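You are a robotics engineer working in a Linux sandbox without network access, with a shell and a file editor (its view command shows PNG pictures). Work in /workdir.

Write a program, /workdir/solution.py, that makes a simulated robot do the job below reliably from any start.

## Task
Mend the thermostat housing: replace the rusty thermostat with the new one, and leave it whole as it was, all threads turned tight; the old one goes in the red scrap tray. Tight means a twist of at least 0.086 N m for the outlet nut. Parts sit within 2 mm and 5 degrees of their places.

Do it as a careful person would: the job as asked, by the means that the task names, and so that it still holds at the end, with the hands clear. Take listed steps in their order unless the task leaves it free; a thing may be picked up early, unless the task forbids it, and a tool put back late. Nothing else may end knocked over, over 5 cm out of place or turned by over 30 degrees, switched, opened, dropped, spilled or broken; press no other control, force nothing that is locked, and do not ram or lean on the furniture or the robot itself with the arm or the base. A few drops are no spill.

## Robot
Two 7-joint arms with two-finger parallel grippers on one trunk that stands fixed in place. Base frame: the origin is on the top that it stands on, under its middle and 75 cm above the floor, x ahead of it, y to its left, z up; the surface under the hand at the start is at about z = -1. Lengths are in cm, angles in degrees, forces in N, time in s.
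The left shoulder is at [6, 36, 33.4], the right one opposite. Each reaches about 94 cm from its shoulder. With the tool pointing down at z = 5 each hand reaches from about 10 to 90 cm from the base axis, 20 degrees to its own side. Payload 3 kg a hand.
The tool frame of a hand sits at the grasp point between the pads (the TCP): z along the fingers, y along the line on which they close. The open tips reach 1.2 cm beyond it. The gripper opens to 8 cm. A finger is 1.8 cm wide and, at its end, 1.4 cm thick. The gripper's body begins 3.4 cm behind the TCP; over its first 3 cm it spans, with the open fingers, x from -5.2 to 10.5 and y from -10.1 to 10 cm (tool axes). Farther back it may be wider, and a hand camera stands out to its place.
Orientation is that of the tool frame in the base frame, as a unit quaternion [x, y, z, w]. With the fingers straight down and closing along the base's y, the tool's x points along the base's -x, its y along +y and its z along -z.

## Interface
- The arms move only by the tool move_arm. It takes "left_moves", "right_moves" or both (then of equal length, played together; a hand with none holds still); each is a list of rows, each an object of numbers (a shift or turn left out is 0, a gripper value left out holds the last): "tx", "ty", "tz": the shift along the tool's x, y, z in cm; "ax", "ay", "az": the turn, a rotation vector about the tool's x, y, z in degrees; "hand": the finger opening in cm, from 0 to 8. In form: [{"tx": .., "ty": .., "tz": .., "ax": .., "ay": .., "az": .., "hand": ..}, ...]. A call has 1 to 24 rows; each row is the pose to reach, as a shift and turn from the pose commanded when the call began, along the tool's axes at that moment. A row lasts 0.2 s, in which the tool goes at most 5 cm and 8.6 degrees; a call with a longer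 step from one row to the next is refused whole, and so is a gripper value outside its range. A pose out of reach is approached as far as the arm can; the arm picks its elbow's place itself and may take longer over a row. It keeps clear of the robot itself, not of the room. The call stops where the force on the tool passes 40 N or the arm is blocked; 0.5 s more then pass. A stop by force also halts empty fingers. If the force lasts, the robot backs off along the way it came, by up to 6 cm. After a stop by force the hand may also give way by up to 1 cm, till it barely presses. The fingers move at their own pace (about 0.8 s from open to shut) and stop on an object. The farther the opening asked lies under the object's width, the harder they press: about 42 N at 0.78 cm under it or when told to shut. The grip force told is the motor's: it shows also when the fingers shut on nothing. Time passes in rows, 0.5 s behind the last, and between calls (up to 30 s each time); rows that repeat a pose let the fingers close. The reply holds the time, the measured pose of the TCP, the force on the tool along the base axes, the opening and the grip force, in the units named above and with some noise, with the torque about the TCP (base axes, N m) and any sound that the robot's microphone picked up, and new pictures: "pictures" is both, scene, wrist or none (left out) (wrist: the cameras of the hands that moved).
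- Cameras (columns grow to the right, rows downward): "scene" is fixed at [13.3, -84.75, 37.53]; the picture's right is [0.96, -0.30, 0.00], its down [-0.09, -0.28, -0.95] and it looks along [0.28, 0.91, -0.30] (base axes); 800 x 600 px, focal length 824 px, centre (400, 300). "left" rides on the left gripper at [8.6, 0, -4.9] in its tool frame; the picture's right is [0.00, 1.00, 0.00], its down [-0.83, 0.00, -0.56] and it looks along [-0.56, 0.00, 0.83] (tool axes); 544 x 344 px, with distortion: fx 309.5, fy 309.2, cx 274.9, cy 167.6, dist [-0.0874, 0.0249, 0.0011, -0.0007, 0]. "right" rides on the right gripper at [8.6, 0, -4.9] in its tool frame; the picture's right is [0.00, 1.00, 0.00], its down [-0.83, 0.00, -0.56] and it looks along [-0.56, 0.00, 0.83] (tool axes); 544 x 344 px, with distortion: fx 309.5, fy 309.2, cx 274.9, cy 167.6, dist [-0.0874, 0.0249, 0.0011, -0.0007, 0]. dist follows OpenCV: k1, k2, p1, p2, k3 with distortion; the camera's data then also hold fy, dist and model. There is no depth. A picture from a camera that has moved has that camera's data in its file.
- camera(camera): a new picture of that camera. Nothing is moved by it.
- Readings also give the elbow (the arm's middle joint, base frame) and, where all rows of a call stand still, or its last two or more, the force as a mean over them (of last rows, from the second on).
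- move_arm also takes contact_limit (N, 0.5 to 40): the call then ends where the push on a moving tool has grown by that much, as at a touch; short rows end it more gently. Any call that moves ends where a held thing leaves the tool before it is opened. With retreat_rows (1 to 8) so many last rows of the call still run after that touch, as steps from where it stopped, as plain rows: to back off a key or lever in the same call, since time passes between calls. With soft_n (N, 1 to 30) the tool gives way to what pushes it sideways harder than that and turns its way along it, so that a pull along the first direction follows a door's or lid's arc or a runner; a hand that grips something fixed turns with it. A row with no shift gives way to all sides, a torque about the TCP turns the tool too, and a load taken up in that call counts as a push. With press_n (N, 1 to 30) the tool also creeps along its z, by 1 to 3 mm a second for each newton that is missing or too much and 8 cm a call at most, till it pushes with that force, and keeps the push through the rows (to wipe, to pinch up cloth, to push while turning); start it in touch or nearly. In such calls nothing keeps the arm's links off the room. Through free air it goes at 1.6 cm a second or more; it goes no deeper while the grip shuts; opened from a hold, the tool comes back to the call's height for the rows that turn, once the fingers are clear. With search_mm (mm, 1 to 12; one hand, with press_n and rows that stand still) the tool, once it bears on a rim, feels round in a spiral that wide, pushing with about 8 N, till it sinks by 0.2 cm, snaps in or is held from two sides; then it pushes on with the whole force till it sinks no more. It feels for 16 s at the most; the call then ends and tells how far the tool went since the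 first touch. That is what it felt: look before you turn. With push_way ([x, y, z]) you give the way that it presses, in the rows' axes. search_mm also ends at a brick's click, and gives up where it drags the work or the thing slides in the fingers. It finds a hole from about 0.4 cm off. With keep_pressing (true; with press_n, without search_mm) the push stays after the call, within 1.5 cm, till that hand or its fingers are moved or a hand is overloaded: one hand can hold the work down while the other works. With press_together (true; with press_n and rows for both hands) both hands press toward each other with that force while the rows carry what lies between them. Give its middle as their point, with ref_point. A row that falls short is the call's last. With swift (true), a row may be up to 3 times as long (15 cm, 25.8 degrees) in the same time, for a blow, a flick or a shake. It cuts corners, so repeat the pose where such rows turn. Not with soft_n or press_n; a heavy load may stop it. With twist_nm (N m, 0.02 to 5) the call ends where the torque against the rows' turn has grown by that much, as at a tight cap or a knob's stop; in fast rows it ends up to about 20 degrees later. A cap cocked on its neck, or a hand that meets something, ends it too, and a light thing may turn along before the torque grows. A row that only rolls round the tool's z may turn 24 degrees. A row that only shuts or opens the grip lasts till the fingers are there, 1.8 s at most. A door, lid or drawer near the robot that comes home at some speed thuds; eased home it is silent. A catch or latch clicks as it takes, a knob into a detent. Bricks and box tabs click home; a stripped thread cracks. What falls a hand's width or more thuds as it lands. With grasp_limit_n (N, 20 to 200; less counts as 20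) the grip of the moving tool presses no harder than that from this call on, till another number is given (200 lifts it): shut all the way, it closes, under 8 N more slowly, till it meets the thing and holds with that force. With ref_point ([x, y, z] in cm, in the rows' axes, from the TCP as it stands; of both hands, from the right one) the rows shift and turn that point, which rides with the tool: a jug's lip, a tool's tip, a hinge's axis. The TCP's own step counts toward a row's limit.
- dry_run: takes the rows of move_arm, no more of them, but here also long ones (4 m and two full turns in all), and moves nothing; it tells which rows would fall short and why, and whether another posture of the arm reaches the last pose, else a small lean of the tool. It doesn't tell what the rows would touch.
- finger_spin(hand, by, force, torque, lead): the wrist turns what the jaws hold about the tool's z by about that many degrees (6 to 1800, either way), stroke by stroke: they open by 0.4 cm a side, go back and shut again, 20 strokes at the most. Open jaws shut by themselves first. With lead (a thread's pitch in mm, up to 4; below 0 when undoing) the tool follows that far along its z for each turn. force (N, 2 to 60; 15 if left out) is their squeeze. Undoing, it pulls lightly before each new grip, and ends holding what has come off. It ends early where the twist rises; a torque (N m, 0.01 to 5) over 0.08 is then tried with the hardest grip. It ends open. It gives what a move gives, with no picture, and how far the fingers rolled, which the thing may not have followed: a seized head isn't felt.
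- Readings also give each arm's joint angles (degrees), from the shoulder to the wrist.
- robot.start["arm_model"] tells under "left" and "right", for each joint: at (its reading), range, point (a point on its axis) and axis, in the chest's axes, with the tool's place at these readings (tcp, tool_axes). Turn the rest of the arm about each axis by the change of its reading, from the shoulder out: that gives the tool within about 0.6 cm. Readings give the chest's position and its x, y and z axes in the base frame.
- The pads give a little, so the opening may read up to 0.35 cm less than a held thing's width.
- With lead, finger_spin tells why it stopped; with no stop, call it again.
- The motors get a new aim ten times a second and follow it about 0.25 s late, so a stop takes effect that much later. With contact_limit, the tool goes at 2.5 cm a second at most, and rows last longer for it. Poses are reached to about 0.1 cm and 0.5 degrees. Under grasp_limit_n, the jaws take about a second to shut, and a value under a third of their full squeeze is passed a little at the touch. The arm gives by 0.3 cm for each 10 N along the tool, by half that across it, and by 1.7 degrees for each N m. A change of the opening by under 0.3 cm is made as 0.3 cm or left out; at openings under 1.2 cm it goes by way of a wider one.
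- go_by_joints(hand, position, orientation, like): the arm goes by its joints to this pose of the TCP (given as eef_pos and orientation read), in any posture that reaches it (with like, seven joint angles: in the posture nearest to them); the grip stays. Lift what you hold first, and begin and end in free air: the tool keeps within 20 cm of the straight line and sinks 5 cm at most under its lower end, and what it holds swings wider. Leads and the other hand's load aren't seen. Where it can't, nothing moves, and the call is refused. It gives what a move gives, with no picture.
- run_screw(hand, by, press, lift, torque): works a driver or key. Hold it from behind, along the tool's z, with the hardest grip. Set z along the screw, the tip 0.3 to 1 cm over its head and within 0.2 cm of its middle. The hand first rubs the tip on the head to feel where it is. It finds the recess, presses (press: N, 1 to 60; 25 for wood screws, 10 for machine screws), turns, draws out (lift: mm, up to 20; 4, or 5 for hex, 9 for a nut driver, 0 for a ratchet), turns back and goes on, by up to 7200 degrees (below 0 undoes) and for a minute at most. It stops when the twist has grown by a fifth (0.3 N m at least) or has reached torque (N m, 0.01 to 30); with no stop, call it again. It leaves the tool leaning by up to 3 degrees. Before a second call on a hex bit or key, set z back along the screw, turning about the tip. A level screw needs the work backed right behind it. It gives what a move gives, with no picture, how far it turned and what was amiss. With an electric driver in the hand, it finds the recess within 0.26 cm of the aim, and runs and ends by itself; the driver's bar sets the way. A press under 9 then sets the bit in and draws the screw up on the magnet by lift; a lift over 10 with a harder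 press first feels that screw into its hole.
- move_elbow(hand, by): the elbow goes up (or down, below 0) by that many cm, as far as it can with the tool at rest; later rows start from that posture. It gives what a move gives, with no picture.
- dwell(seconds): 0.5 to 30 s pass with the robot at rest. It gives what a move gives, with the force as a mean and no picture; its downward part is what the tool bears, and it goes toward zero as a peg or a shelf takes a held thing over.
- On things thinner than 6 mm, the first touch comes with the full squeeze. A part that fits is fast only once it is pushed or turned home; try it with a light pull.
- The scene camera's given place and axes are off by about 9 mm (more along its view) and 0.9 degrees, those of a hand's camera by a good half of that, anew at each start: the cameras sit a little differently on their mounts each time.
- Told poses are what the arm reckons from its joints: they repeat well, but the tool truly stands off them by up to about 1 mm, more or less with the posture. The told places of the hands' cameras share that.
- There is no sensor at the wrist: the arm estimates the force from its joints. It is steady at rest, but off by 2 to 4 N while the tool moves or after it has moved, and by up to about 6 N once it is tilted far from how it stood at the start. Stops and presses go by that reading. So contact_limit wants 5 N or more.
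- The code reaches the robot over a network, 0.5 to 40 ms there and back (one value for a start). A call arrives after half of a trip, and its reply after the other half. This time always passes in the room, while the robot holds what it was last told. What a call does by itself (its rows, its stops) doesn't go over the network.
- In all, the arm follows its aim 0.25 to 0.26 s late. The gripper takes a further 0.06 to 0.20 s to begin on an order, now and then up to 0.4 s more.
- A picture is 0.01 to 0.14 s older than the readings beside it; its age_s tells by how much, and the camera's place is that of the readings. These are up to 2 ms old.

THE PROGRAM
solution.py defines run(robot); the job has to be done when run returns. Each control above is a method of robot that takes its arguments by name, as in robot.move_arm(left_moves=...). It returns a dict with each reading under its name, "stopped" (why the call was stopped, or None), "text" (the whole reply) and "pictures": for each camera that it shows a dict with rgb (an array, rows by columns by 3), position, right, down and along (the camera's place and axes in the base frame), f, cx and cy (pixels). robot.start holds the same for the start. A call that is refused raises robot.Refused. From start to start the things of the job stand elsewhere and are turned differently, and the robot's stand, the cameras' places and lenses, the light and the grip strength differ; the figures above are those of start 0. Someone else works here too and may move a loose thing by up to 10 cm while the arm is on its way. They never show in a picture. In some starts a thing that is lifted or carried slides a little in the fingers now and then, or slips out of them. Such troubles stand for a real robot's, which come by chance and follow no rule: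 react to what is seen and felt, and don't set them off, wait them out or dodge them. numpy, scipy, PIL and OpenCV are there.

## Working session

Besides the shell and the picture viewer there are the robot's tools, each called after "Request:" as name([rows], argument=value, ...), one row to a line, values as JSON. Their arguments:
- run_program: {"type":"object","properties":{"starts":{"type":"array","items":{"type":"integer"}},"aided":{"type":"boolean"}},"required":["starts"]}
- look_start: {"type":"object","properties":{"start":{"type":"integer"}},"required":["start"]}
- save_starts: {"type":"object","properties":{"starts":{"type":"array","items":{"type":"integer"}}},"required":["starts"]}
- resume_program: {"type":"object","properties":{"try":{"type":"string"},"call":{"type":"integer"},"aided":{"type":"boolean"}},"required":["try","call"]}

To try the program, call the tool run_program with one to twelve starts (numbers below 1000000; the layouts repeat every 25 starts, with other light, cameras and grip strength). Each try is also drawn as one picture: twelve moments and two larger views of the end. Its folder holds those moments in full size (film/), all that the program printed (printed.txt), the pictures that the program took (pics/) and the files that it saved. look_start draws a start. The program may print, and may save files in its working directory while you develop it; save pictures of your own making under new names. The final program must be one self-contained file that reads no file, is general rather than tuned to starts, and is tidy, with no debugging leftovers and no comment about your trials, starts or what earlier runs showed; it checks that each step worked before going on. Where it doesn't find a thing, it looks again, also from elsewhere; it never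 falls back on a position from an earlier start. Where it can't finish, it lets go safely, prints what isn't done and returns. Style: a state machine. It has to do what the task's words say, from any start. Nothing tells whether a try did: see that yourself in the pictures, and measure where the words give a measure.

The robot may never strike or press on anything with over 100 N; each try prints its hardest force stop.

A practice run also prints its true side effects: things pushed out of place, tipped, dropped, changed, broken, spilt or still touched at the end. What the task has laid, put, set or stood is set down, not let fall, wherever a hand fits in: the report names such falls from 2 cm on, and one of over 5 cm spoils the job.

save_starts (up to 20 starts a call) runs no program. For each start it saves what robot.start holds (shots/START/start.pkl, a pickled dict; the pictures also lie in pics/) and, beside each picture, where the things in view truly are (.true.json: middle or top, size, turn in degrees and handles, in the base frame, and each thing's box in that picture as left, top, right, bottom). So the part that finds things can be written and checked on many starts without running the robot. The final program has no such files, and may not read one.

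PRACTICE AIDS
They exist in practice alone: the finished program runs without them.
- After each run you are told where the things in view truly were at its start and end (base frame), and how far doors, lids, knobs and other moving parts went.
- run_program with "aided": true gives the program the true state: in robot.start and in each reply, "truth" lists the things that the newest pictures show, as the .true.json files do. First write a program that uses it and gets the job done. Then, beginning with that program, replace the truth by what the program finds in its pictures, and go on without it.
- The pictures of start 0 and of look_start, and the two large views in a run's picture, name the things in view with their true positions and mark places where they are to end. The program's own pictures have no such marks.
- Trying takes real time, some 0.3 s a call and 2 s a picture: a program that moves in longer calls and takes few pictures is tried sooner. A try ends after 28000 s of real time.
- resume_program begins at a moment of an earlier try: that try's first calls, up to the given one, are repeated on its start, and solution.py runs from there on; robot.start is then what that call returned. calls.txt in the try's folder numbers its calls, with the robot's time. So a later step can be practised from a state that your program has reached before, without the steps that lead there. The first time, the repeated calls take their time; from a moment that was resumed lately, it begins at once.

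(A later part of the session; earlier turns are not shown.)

```bash
cd /workdir && cat src/i_job.py
```

```text
# ---------------------------------------------------------------- the job

class State(Enum):
    SURVEY = auto()
    CALIBRATE = auto()
    CHOOSE = auto()
    UNDO_NUT = auto()
    REMOVE_OUTLET = auto()
    SCRAP_OLD = auto()
    FIT_NEW = auto()
    FIT_OUTLET = auto()
    FIT_NUT = auto()
    TIGHTEN_NUT = auto()
    PUT_BACK = auto()
    FINISH = auto()
    RECOVER = auto()
    SEARCH = auto()
    STAND_UP = auto()
    MAKE_WAY = auto()
    GIVE_UP = auto()
    DONE = auto()


# Rounds of views for the left hand; the right hand takes their mirror images.
SURVEY_VIEWS = [[(35, 30, 42, -60, 0), (35, 30, 42, -120, 0), (35, 30, 42, -180, 0)],
                [(33, 24, 42, -155, -22), (33, 24, 42, -30, -22)],
                [(32, 40, 42, 0, 0), (32, 40, 42, 40, -15)]]
# How well a thing has to match after each round; with more of the table seen, the best match is more surely right.
SURVEY_MATCHES = (0.22, 0.16, 0.1)
OUTLET_GRIP, LUG_GRIP = Grip(3.6, 3.26, 5.0, tilts=(0, -15, 15, -28, 30)), Grip(-0.2, 1.84, 3.4)
NECK_GRIP, BODY_GRIP = Grip(8.8, 3.26, 5.0, tilts=(0, -15, 15)), Grip(4.3, 6.92, 8.0, range(0, 360, 60), (0,))
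NUT_SWEEP, THREAD_START, LAST_FLATS = 38, 8, 9
UNSCREWED = frame_at((0, 0, THREAD_FLATS * PITCH / 6), THREAD_START)
PATIENCE = 8


class Job:
    """The state machine: each state's method does one step, checks it and returns the next state."""

    def __init__(self, robot):
        thermostat_grip = Grip(3.15, 1.97, 3.6)
        self.housing = Thing('housing', HOUSING, grip=NECK_GRIP)
        self.outlet = Thing('outlet', OUTLET, period=120, grip=OUTLET_GRIP)
        self.nuts = [Thing('nut', NUT, period=60, grip=Grip(0.3, 1.27, 2.2, range(0, 360, 60))) for _ in STUDS]
        self.old = Thing('rusty thermostat', thermostat_solids('brown', 'brown'), period=ROUND, grip=thermostat_grip)
        self.new = Thing('new thermostat', thermostat_solids('grey', 'rubber'), period=ROUND, grip=thermostat_grip)
        self.tray = Thing('scrap tray', TRAY, period=180)
        self.leaflet = Thing('leaflet', LEAFLET)
        self.seats = {nut: frame_at((*stud, NUT_SEAT), bearing(-stud)) for nut, stud in zip(self.nuts, STUDS)}
        self.seats[self.outlet] = frame_at((0, 0, OUTLET_SEAT))
        self.seats[self.old] = frame_at((0, 0, THERMOSTAT_SEAT))
        self.housing.bear(dict(self.seats))
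        self.bench = Fitter(robot, self.housing, [self.tray, self.leaflet, self.new])
        self.twists = {}
        self.interrupted, self.failures = None, Counter()

    def survey(self):
        """Find the housing, the tray, the leaflet and the new thermostat."""
        bench, pictures, missing = self.bench, [], list(self.bench.things)
        for views, match in zip(SURVEY_VIEWS, SURVEY_MATCHES):
            for arm in bench.arms:
                arm.move([*arm.pose[:2], 42, *arm.pose[3:]], opening=8)
                for view in views:
                    arm.move(np.multiply(view, (1, arm.sign, 1, arm.sign, 1)))
                    pictures.append(bench.look(arm))
                seat_camera([picture for picture in pictures if picture.arm is arm])
            for thing in list(missing):
                frames = [frame_at((18, 0, bench.table), yaw) for yaw in range(0, thing.period, 10)]
                found = [other for other in bench.things if other not in missing]
                if spot(pictures, thing, frames, (40, 60), found, count=16, rise=0.3) > match:
                    missing.remove(thing)
            if not missing:
                bench.set_table(self.housing.place[2])
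                bench.map_table(pictures, self.leaflet)
                return State.CALIBRATE
        raise Trouble('not found: ' + ', '.join(thing.name for thing in missing))

    def calibrate(self):
        """Begin with the arm that stands farther from the housing."""
        bench = self.bench
        bench.take_up(max(bench.arms, key=lambda arm: -arm.sign * self.housing.place[1]))
        bench.calibrate(self.housing)
        bench.set_table(self.housing.place[2])
        return State.CHOOSE

    def choose(self):
        """Tell the next step from what stands where."""
        bench, fitted = self.bench, self.housing.parts
        opening, loose_nut = self.new not in fitted, any(nut in fitted and nut not in self.twists for nut in self.nuts)
        bolted = any(nut in fitted and self.flats_up(nut) < THREAD_FLATS / 2 for nut in self.nuts)
        self.housing.grip = NECK_GRIP if bolted else None if self.outlet in fitted else BODY_GRIP
        self.outlet.grip = OUTLET_GRIP
        due = {State.SEARCH: bench.lost,
               State.CALIBRATE: not any(arm.calibrated for arm in bench.arms),
               State.MAKE_WAY: bench.hemmed_in and self.housing.grip,
               State.STAND_UP: self.fallen(),
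               State.UNDO_NUT: opening and loose_nut,
               State.REMOVE_OUTLET: opening and self.outlet in fitted,
               State.SCRAP_OLD: self.old not in self.tray.parts,
               State.FIT_NEW: opening,
               State.FIT_OUTLET: self.outlet not in fitted,
               State.TIGHTEN_NUT: loose_nut,
               State.FIT_NUT: len(self.twists) < len(self.nuts),
               State.PUT_BACK: self.housing in bench.homes}
        return next((state for state in due if due[state]), State.FINISH)

    def fallen(self):
        """The things that do not stand on the table and that a hand may get at."""
        return [thing for thing in self.bench.things if not (self.bench.stands(thing) or thing in self.bench.hemmed_in)]

    def nut_costs(self, frames, change):
        """What it costs to turn the hardest nut with the housing in each frame, at a price for changing arms."""
        bench = self.bench
        tasks = np.array([swept(grasp_pose(nut, frame @ self.seats[nut], yaw), NUT_SWEEP)
                          for frame in frames for nut in self.nuts for yaw in (0, 180)])
        costs = [bench.rate(arm, tasks, spare=self.housing)[0] + change * (arm is not bench.arm) for arm in bench.arms]
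        return np.reshape(costs, (2, len(frames), 3, 2)).min(3).max(2).min(0)

    def make_room(self, bearable):
        """Where the hands have too little room to turn the nuts, stand the housing in the open."""
        here = self.nut_costs([self.housing.frame], 0)[0]
        if self.housing.grip and here > bearable:
            frame, cost = self.open_place()
            if cost < here - 2:
                self.move_housing(frame)

    def open_place(self):
        """The frame in which the housing is easiest to work on, and what that costs."""
        housing = self.housing
        places = [housing.place, *self.bench.free_places(housing, 0.0, (housing.place + HUB) / 2, 24, 3.0)]
        moves = list(product(places, (0, -25, 25, -50, 50)))
        frames = [frame_at(place, housing.yaw + turn) for place, turn in moves]
        parked = [nut.place for nut in self.nuts if nut in self.bench.things]
        effort = [np.linalg.norm(place - housing.place) / 8 + abs(turn) / 40
                  + sum(max(14 - np.linalg.norm(place - other), 0) for other in parked) for place, turn in moves]
        return min(zip(frames, self.nut_costs(frames, 2) + effort), key=lambda option: option[1])

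    def move_housing(self, frame):
        bench, housing = self.bench, self.housing
        goal = Goal([frame], host=housing)
        bench.fetch(housing, goal)
        bench.homes.setdefault(housing, frame_at((*housing.place[:2], bench.table), housing.yaw))
        bench.set_down(goal)

    def flats_up(self, nut):
        """By how many flats a nut on its stud is undone."""
        return round((self.housing.parts[nut][2, 3] - NUT_SEAT) / PITCH * 6)

    def reach_nut(self, nut):
        self.bench.reach(nut, [(0, 0), (180, 0)], lambda arm: np.array([0, 4]), NUT_SWEEP)
        self.bench.arm.move(raised(self.bench.arm.pose, TURNING_RISE))
        self.bench.workplace.frame = self.housing.frame

    def undo_nut(self):
        """Take one nut off and stand it on the table."""
        bench, housing = self.bench, self.housing
        nut = next(nut for nut in self.nuts if nut in housing.parts)
        self.make_room(AWKWARD * (0.5 if nut is self.nuts[0] else 1.5))
        self.reach_nut(nut)
        arm = bench.arm
        if not self.flats_up(nut):
            wrench_nut(arm, 0, 30)
        bench.screw(nut, THREAD_FLATS + 1 - self.flats_up(nut))
        for flat in range(24):
            middle = arm.pose if flat else raised(arm.pose, -TURNING_RISE)
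            arm.move(turned(middle, -30))
            arm.jaws(0)
            arm.move(turned(middle, THREAD_START))
            if not bench.is_threaded(housing):
                break
            arm.move(turned(middle, 30))
            arm.jaws(NUT_SLACK)
            arm.move(raised(middle, PITCH / 6))
        else:
            raise Trouble('a nut does not come off')
        housing.bear({**housing.parts, nut: self.seats[nut] @ UNSCREWED})
        bench.lift(nut)
        bench.park()
        return State.CHOOSE

    def remove_outlet(self):
        """Draw the outlet off its studs and stand it on the table."""
        self.bench.shift(self.outlet, Goal(self.bench.parking(self.outlet, (self.housing.place + HUB) / 2)))
        return State.CHOOSE

    def is_scrapped(self):
        """Whether the hand camera shows the rusty thermostat in the scrap tray."""
        self.bench.find(self.tray)
        inside = np.stack(np.meshgrid(np.arange(-6.0, 7), np.arange(-4.0, 5), 2.5), -1)[:, :, 0]
        return np.sum(plan_view([self.bench.look()], carried(self.tray.frame, inside), ['rust'])[0] > 0.4) >= 5

    def scrap_old(self):
        """Stand the rusty thermostat in the scrap tray."""
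        bench, tray = self.bench, self.tray
        seats = [frame_at((x, 0, TRAY_FLOOR), yaw) for x in (0, -2, 2) for yaw in self.old.grip.yaws]
        bench.bring(self.old, Goal(tray.frame @ seats, host=tray))
        seat = bench.hover(tray, seats, 0.6)
        bench.lower(tray.frame @ seat)
        bench.release(seat, tray)
        if not self.is_scrapped():
            raise bench.lose(self.old, 'is not in the scrap tray')
        return State.CHOOSE

    def fit(self, part, seats, depth, tilt):
        bench, housing = self.bench, self.housing
        bench.bring(part, Goal(housing.frame @ seats, host=housing, tilt=tilt))
        bench.release(bench.insert(housing, seats, depth, 0.14), housing)
        if not bench.sits(part, bench.look()):
            raise bench.lose(part, 'does not sit right')

    def fit_new(self):
        """Seat the new thermostat."""
        self.fit(self.new, [frame_at((0, 0, THERMOSTAT_SEAT), yaw) for yaw in self.new.grip.yaws], 0.45, SUNK_TILT)
        return State.CHOOSE

    def fit_outlet(self):
        """Slide the outlet back over the studs."""
        self.make_room(1.5 * AWKWARD)
        self.fit(self.outlet, [self.seats[self.outlet]], STUD_TOP - OUTLET_SEAT, max(OUTLET_GRIP.tilts))
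        return State.CHOOSE

    def fit_nut(self):
        """Start one nut on its thread."""
        bench, housing = self.bench, self.housing
        nut = min((nut for nut in self.nuts if nut not in housing.parts), key=lambda nut: nut in bench.hemmed_in)
        seats = [self.seats[nut] @ UNSCREWED @ frame_at(0, yaw) for yaw in (0, 180)]
        self.make_room(1.5 * AWKWARD)
        bench.bring(nut, Goal(housing.frame @ seats, host=housing, tilt=0, sweep=NUT_SWEEP))
        bench.insert(housing, seats, 0.4, 0.09, NUT_SWEEP)
        arm = bench.arm
        middle = turned(raised(arm.pose, 0.1), -THREAD_START)
        arm.move(turned(middle, -30))
        if not bench.is_threaded(housing):
            raise Trouble('a nut has not caught its thread')
        bench.let_go(seats[0] @ frame_at(0, -THREAD_START), housing)
        arm.jaws(NUT_SLACK)
        arm.move(raised(middle, TURNING_RISE))
        return State.TIGHTEN_NUT

    def tighten_nut(self):
        """Run the started nut down and turn it till the twist says that it is tight."""
        bench = self.bench
        nut = next(nut for nut in self.nuts if nut in self.housing.parts and nut not in self.twists)
        if np.linalg.norm(bench.arm.position - grasp_pose(nut, bench.frame(nut), 0)[:3]) > 0.6:
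            self.reach_nut(nut)
        bench.screw(nut, min(LAST_FLATS - self.flats_up(nut), 0))
        twist = bench.tighten(nut)
        self.housing.bear({**self.housing.parts, nut: self.seats[nut]})
        bench.arm.move(raised(bench.arm.pose, 3.5), step=1.0)
        if not bench.sits(nut, bench.look()):
            raise Trouble('a nut does not bear on the outlet')
        self.twists[nut] = twist
        return State.CHOOSE

    def put_back(self):
        """Return the housing to where it was taken from."""
        self.move_housing(self.bench.homes[self.housing])
        del self.bench.homes[self.housing]
        return State.CHOOSE

    def finish(self):
        """Take the hand clear of the work."""
        self.bench.withdraw()
        print('Done. Twists of the nuts:', ', '.join(f'{twist:.2f} N m' for twist in self.twists.values()))
        return State.DONE

    def recover(self):
        """Empty the hand after a step that failed."""
        if not self.bench.arm or self.failures[self.interrupted] > PATIENCE:
            return State.GIVE_UP
        self.bench.free_hand()
        return State.CHOOSE

    def search(self):
        """Find a lost thing."""
        bench, thing = self.bench, self.bench.lost[-1]
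        if not bench.arm.calibrated and self.housing in bench.things:
            bench.calibrate(self.housing)
        bench.search(thing, self.housing.place + (0, 0, OUTLET_SEAT))
        if bench.stands(thing):
            del self.failures[State.STAND_UP]
        return State.CHOOSE

    def stand_up(self):
        """Stand a fallen part on the table.

        Where no hand gets at it, the outlet is taken by its top lug, and the rusty thermostat may stay in the tray.
        """
        bench, part = self.bench, self.fallen()[0]
        try:
            bench.pick_up_fallen(part)
        except OutOfReach:
            if part is self.old and self.tray.distance(carried(part.frame, part.corners.mean(0)[None])) < 0:
                bench.detach(part)
                self.tray.bear({part: np.linalg.inv(self.tray.frame) @ part.frame})
                return State.CHOOSE
            if part is not self.outlet:
                raise
            part.grip = LUG_GRIP._replace(beside=1.05 * STUDS[np.argmax(STUDS @ part.frame[2, :2])])
            bench.pick_up_fallen(part)
        bench.park()
        return State.CHOOSE

    def make_way(self):
        """Move the neighbour that hinders most away from a thing that no hand gets at; after a failure, the next."""
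        bench = self.bench
        sought = next(iter(bench.hemmed_in))
        movable = [thing for thing in bench.things
                   if thing.grip and bench.stands(thing) and thing not in bench.hemmed_in]
        movable.sort(key=lambda thing: thing.distance(sought.place[None]) - thing.top)
        neighbour = movable and movable[self.failures[State.MAKE_WAY] % len(movable)]
        try:
            if neighbour is self.housing:
                self.move_housing(self.open_place()[0])
            elif neighbour:
                bench.shift(neighbour, Goal(bench.parking(neighbour, (neighbour.place + HUB) / 2)))
        finally:
            bench.hemmed_in.clear()
        return State.CHOOSE

    def give_up(self):
        """Let go safely and tell what is left."""
        bench = self.bench
        for step in (bench.free_hand, bench.lay_down, bench.withdraw) if bench.arm else ():
            with suppress(Trouble, bench.robot.Refused):
                step()
        done = {'scrapping the rusty thermostat': self.old in self.tray.parts,
                'seating the new thermostat': self.new in self.housing.parts,
                'refitting the outlet': self.new in self.housing.parts and self.outlet in self.housing.parts,
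                'tightening the nuts': len(self.twists) == len(self.nuts),
                'putting the housing back': self.housing not in bench.homes}
        print('Not done:', ', '.join(step for step in done if not done[step]) or 'taking the hand clear')
        return State.DONE

    def work(self, state):
        while state is not State.DONE:
            try:
                state = getattr(self, state.name.lower())()
            except (Trouble, self.bench.robot.Refused) as trouble:
                print(f'{state.name}: {trouble}')
                if state is not State.RECOVER:
                    self.interrupted = state
                self.failures[self.interrupted] += 1
                state = State.RECOVER


def run(robot):
    Job(robot).work(State.SURVEY)
```

```bash
cd /workdir && cat src/a_head.py src/c_arm.py src/d_solid.py src/e_parts.py
```

```text
"""Replace the rusty thermostat of a thermostat housing.

Lengths are in cm and angles in degrees. A tool pose is (x, y, z, yaw, tilt): the fingers point down at tilt 0,
the hand camera looks along the yaw, and the tilt is about the line on which the fingers close.
"""
from collections import Counter, namedtuple
from contextlib import suppress
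from enum import Enum, auto
from functools import cache
from itertools import product

import cv2
import numpy as np
from scipy import ndimage
from scipy.spatial import ConvexHull
from scipy.spatial.transform import Rotation


# ---------------------------------------------------------------- driving one arm

class Trouble(Exception):
    """A step did not work."""


class OutOfReach(Trouble):
    """No hand gets to where a step needs it."""


class Bump(Trouble):
    """An arm has met something."""


def raised(pose, by):
    return np.add(pose, (0, 0, by, 0, 0))


def turned(pose, by):
    return np.add(pose, (0, 0, 0, by, 0))


def subdivide(path, step, turn):
    """The poses after the first one along a path, no more than step and turn apart."""
    poses = []
    for a, b in zip(path[:-1], path[1:]):
        change = np.subtract(b, a)
        count = max(np.linalg.norm(change[:3]) / step, np.linalg.norm(change[3:]) / turn)
        poses += list(np.linspace(a, b, 1 + max(1, int(np.ceil(count - 1e-6))))[1:])
    return poses


class Arm:
    """One arm: its newest readings and the pose it was last told to take."""

    def __init__(self, robot, side):
        self.robot, self.side, self.sign = robot, side, SIDES[side]
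        self.mount, self.calibrated, self.table_colour = np.zeros(6), False, None
        self.read(robot.start)
        self.adopt()

    def read(self, reply):
        self.reply = reply
        self.position = np.array(reply[self.side + '_eef_pos'])
        self.axes = Rotation.from_quat(reply[self.side + '_orientation']).as_matrix()
        self.frame = np.vstack([np.column_stack([self.axes, self.position]), (0, 0, 0, 1)])
        self.joints = np.array(reply[self.side + '_joint angles'])
        self.gap = reply[self.side + '_finger_gap']
        self.force = np.array(reply[self.side + '_wrist_force'])
        self.twist = reply[self.side + '_ft_torque'][2]
        return reply['stopped']

    def stands_at(self, pose, distance, angle):
        miss = Rotation.from_matrix(self.axes.T @ tool_axes(pose)).magnitude()
        return np.linalg.norm(self.position - pose[:3]) < distance and np.degrees(miss) < angle

    def adopt(self):
        """Go on from where the tool stands."""
        self.aim = self.position, self.axes
        self.pose = pose_of(self.frame)

    def rows(self, poses):
        position, axes = self.aim
        rows, before = [], np.zeros(3)
        for pose in poses:
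            turn = Rotation.from_matrix(axes.T @ tool_axes(pose)).as_rotvec(degrees=True)
            long_way = turn * (1 - 360 / max(np.linalg.norm(turn), 1e-9))
            before = min(turn, long_way, key=lambda option: np.linalg.norm(option - before))
            values = [*(axes.T @ (pose[:3] - position)), *before]
            rows.append(dict(zip(('tx', 'ty', 'tz', 'ax', 'ay', 'az'), (round(float(v), 4) for v in values))))
        return rows

    def play(self, poses, openings=None, **options):
        """Go through the poses, a row each. Returns why the arm stopped, or None."""
        for first in range(0, len(poses), 24):
            part = np.array(poses[first:first + 24])
            rows = self.rows(part)
            for row, opening in zip(rows, (openings or [])[first:]):
                row['hand'] = float(opening)
            stopped = self.read(self.robot.move_arm(**{self.side + '_moves': rows}, **options))
            if not stopped and not self.stands_at(part[-1], 1.5, 4.0):
                stopped = 'fell short'
            if stopped:
                self.adopt()
                return stopped
            self.pose = part[-1]
            self.aim = self.pose[:3], tool_axes(self.pose)
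        return None

    def go(self, *path, opening=None, step=3.0, turn=7.5, **options):
        """Go along a path by so many cm and degrees a row. Returns why the arm stopped, or None."""
        path = np.array([self.pose, *path])
        path[1:, 3] -= 360 * np.round((path[1, 3] - path[0, 3]) / 360)
        poses = subdivide(path, step, turn)
        return self.play(poses, None if opening is None else [opening] * len(poses), **options)

    def move(self, *path, **options):
        """Go along a path on which nothing is expected to stop the tool."""
        self.complain(self.go(*path, **options))

    def complain(self, stopped):
        if stopped:
            raise (Bump if 'force' in stopped else Trouble)(f'the {self.side} arm stopped: {stopped}')

    def lower(self, pose, step=0.5):
        """Go down to a pose slowly, ready to stop at a touch."""
        self.move(pose, step=step, contact_limit=14)

    def settle(self, pose, tolerance):
        """Go to a pose in free air and take out what the tool misses it by."""
        self.move(pose, step=1.0)
        for _ in range(8):
            miss = self.position - pose[:3]
            if np.linalg.norm(miss * (1, 1, 0.4)) < tolerance and self.stands_at(pose, 1.0, 0.6):
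                break
            self.aim = self.aim[0] + 0.6 * miss, self.aim[1] if self.stands_at(pose, 1.0, 0.6) else self.axes
            self.move(pose)

    def jaws(self, opening, limit=200):
        self.move(self.pose, opening=opening, grasp_limit_n=limit)
        return self.gap

    def reaches(self, path):
        try:
            reply = self.robot.dry_run(**{self.side + '_moves': self.rows(path)})
        except self.robot.Refused:
            return False
        return 'fall short' not in reply['text']

    def take_posture(self, joints):
        """Go to these joint angles through free air, in stages if they are far off."""
        for stage in np.linspace(self.joints, joints, 2 + int(abs(joints - self.joints)[:6].max() / 110))[1:]:
            tool = link_frames(stage, self.side)[7]
            stopped = self.read(self.robot.go_by_joints(
                hand=self.side, position=tool[:3, 3].tolist(), like=stage.tolist(),
                orientation=Rotation.from_matrix(tool[:3, :3]).as_quat().tolist()))
            self.adopt()
            self.complain(stopped)


# ---------------------------------------------------------------- the things' shapes

def frame_at(position, yaw=0.0):
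    frame = np.eye(4)
    frame[:3, :3], frame[:3, 3] = turn_z(yaw), position
    return frame


def nudge(change):
    """The frame of a shift and a rotation vector in radians."""
    frame = frame_at(change[:3])
    frame[:3, :3] = Rotation.from_rotvec(change[3:]).as_matrix()
    return frame


def carried(frame, points):
    return points @ frame[:3, :3].T + frame[:3, 3]


def within(frame, points):
    return (points - frame[:3, 3]) @ frame[:3, :3]


def angle_between(frame, other):
    return np.degrees(np.arccos(np.clip((np.trace(frame[:3, :3].T @ other[:3, :3]) - 1) / 2, -1, 1)))


class Solid:
    """A convex piece of one paint. Only the outline of a crisp one is measured."""

    def __init__(self, paint, corners, crisp=True):
        self.paint, self.corners, self.crisp = paint, np.asarray(corners, float), crisp
        self.faces = np.unique(ConvexHull(self.corners).equations.round(5), axis=0)
        self.centre = self.corners.mean(0)
        self.radius = np.linalg.norm(self.corners - self.centre, axis=1).max()

    def distance(self, points):
        """At least how far the points are from the solid."""
        return (points @ self.faces[:, :3].T + self.faces[:, 3]).max(-1)

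    def hit(self, origin, rays):
        """How far each unit ray goes before it meets the solid."""
        lengths = np.full(len(rays), np.inf)
        toward = self.centre - origin
        near = rays @ toward > np.sqrt(max(toward @ toward - self.radius ** 2, 0))
        if near.any():
            slope = rays[near] @ self.faces[:, :3].T + 1e-12
            reach = -(self.faces[:, :3] @ origin + self.faces[:, 3]) / slope
            enter, leave = np.where(slope < 0, reach, 0).max(1), np.where(slope > 0, reach, np.inf).min(1)
            lengths[near] = np.where(enter < leave, enter, np.inf)
        return lengths


def rings(profile, sides):
    around = heading(np.arange(sides) * 360 / sides)
    return np.concatenate([np.column_stack([radius * around, np.full(sides, z)]) for radius, z in profile])


def post(paint, *profile, at=(0, 0), sides=24, crisp=True):
    """An upright solid from (radius, height) pairs."""
    return Solid(paint, rings(profile, sides) + (*at, 0), crisp)


def spout(paint, *profile, angle, height, crisp=True):
    """A level solid from (radius, distance from the middle) pairs."""
    return Solid(paint, carried(frame_at((0, 0, height), angle), rings(profile, 16)[:, [2, 1, 0]]), crisp)


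def block(paint, xs, ys, zs, crisp=True):
    return Solid(paint, [(x, y, z) for x in xs for y in ys for z in zs], crisp)


BULK_WAYS = np.vstack([rings(heading(np.array([0, 27, 60])), 8), (0, 0, 1)])

# How high over a thing's bottom the fingertips stand, its width there, the jaws' opening, the angles that fit,
# and where beside the thing's axis they take it.
Grip = namedtuple('Grip', 'tips width opening yaws tilts beside',
                  defaults=[range(0, 360, 20), (0, -15, 15, -28, 30, 42, 52), (0, 0)])


class Thing:
    """Something rigid, the parts that it bears, and the frame in which it was last known to be."""

    def __init__(self, name, solids, frame=None, period=360, grip=None):
        self.name, self.own_solids, self.frame, self.period, self.grip = name, solids, frame, period, grip
        self.bear({})

    def bear(self, parts):
        """From now on it bears these parts, each in a frame relative to its own."""
        self.parts = parts
        self.solids = self.own_solids + [Solid(solid.paint, carried(frame, solid.corners), solid.crisp)
                                         for part, frame in parts.items() for solid in part.solids]
        self.corners = np.vstack([solid.corners for solid in self.solids])
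        self.radius = np.linalg.norm(self.corners[:, :2], axis=1).max()
        self.bulk = (self.corners @ BULK_WAYS.T).max(0)

    def distance(self, points, closely=-np.inf):
        """Roughly how far the points are from its bulk; those that are closely by it, from its very solids."""
        local = within(self.frame, points)
        distances = np.sqrt(local ** 2 @ np.ones(3)) - self.bulk.max()
        near = distances < 12
        distances[near] = (BULK_WAYS @ local[near].T - self.bulk[:, None]).max(0)
        close = distances < closely
        distances[close] = np.min([solid.distance(local[close]) for solid in self.solids], 0)
        return distances

    @property
    def wide(self):
        return self.radius > 2

    @property
    def alike_all_round(self):
        return self.period <= 60

    @property
    def top(self):
        return carried(self.frame, self.corners)[:, 2].max()

    @property
    def place(self):
        return self.frame[:3, 3]

    @property
    def yaw(self):
        return bearing(self.frame[:, 0])

    @property
    def lean(self):
        return np.degrees(np.arccos(np.clip(self.frame[2, 2], -1, 1)))


def first_hits(things, origin, targets):
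    """For the rays toward the targets: the solids that they may meet, which one each meets (-1: none), and where."""
    rays = targets - origin
    rays /= np.linalg.norm(rays, axis=1, keepdims=True)
    solids, lengths = [], [np.full(len(rays), 1e6)]
    for thing in things:
        local = within(thing.frame, origin), rays @ thing.frame[:3, :3]
        solids += thing.solids
        lengths += [solid.hit(*local) for solid in thing.solids]
    return solids, np.argmin(lengths, 0) - 1, origin + np.min(lengths, 0)[:, None] * rays


STUD_ANGLES = np.array([0.0, 120.0, 240.0])
STUDS = 5.0 * heading(STUD_ANGLES)
THERMOSTAT_SEAT, OUTLET_SEAT, NUT_SEAT, STUD_TOP = 2.2, 5.2, 7.2, 8.3
PITCH, THREAD_FLATS = 0.125, 36
TRAY_FLOOR = 0.4
NUT_PINCH, NUT_SLACK = 1.1, 1.85
NUT_RESTS = (0, 98, 180)
ROUND = 1


def webs(paint, zs):
    corners = block(paint, (3.3, 4.3), (-0.3, 0.3), zs).corners
    return [Solid(paint, corners @ turn_z(angle).T, crisp=False) for angle in STUD_ANGLES]


def thermostat_solids(metal, rubber):
    return [post(metal, (1.4, 0), (1.4, 2.6), crisp=False), post(rubber, (2.7, 2.6), (2.7, 2.83), sides=36),
            post(metal, (2.37, 2.83), (2.37, 2.85), sides=36), post(metal, (1.0, 2.83), (1.0, 3.9), (0.82, 4.1))]


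def tray_walls(distance, half_length, angles):
    corners = [(distance + radius * x, side * (half_length + radius * y), z)
               for radius, z in ((0.6, 0), (1.2, 3)) for x, y in heading([0, 30, 60]) for side in (1, -1)]
    return [Solid('red', corners @ turn_z(angle).T) for angle in angles]


def finger_solids(gap):
    solids = []
    for ys in np.outer([1, -1], gap / 2 + np.array([0, 0.4, 0.94, 1.43, 2.2])):
        solids += [block('black', (-0.87, 0.87), ys[:2], (-3, 1), crisp=False),
                   block('black', (-0.87, 0.87), ys[1:3], (-3, 1)), block('grey', (-0.87, 0.87), ys[2:4], (-0.6, 1)),
                   block('grey', (-1, 1), ys[2::2], (-3, -0.6), crisp=False)]
    return solids


HOUSING = [block('black', (-4.4, 6.1), (-6.4, 6.4), (0, 0.6), crisp=False),
           block('grey', (-4.5, 6.2), (-6.5, 6.5), (0.6, 0.65)), post('grey', (3.47, 0.65), (3.47, 4.8), sides=36),
           *(Solid('grey', [(*3.47 * heading(first + angle), z) for angle in range(0, 61, 10) for z in (4.8, 5.2)])
             for first in range(0, 360, 60)),
           spout('grey', (1.41, 3), (1.41, 7.5), angle=180, height=2.8),
           spout('grey', (0.9, 3), (0.9, 8), angle=-60, height=2.8),
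           spout('brass', (1.0, 3.3), (1.0, 4.6), angle=60, height=2.8, crisp=False),
           spout('green', (0.75, 4.6), (0.75, 6.62), angle=60, height=2.8), *webs('grey', (0.65, 4.8)),
           *(post('grey', (0.92, 0.65), (0.92, 5.2), at=stud) for stud in STUDS),
           *(post('grey', (0.39, 5.2), (0.39, 8.1), (0.26, STUD_TOP), at=stud, sides=16) for stud in STUDS)]
OUTLET = [post('black', (3.49, 0), (3.49, 0.6), sides=36), post('black', (2.45, 0.6), (2.45, 1.7)),
          post('black', (1.6, 1.7), (1.6, 5.5)), post('black', (1.71, 5.5), (1.59, 6)), *webs('black', (0, 1.2)),
          *(post('black', (0.92, 0), (0.92, 2), at=stud) for stud in STUDS)]
NUT = [post('brass', (0.8, 0), (0.85, 0.12)),
       Solid('brass', np.vstack([rings([(0.75, 0.12), (0.75, 1.0)], 6), rings([(0.62, 1.1)], 18)]))]
TRAY = [block('red', (-6.6, 6.6), (-4.6, 4.6), (0, TRAY_FLOOR), crisp=False),
        *tray_walls(6.3, 4.3, (0, 180)), *tray_walls(4.3, 6.3, (90, 270))]
LEAFLET = [Solid('plain', [(x, y, z) for y in (-21, 21) for x, z in ((0, 0), (0.3, 0), (13.6, 26.5))]),
           block('plain', (0.3, 19.3), (-21, 21), (0, 0.3), crisp=False)]
```

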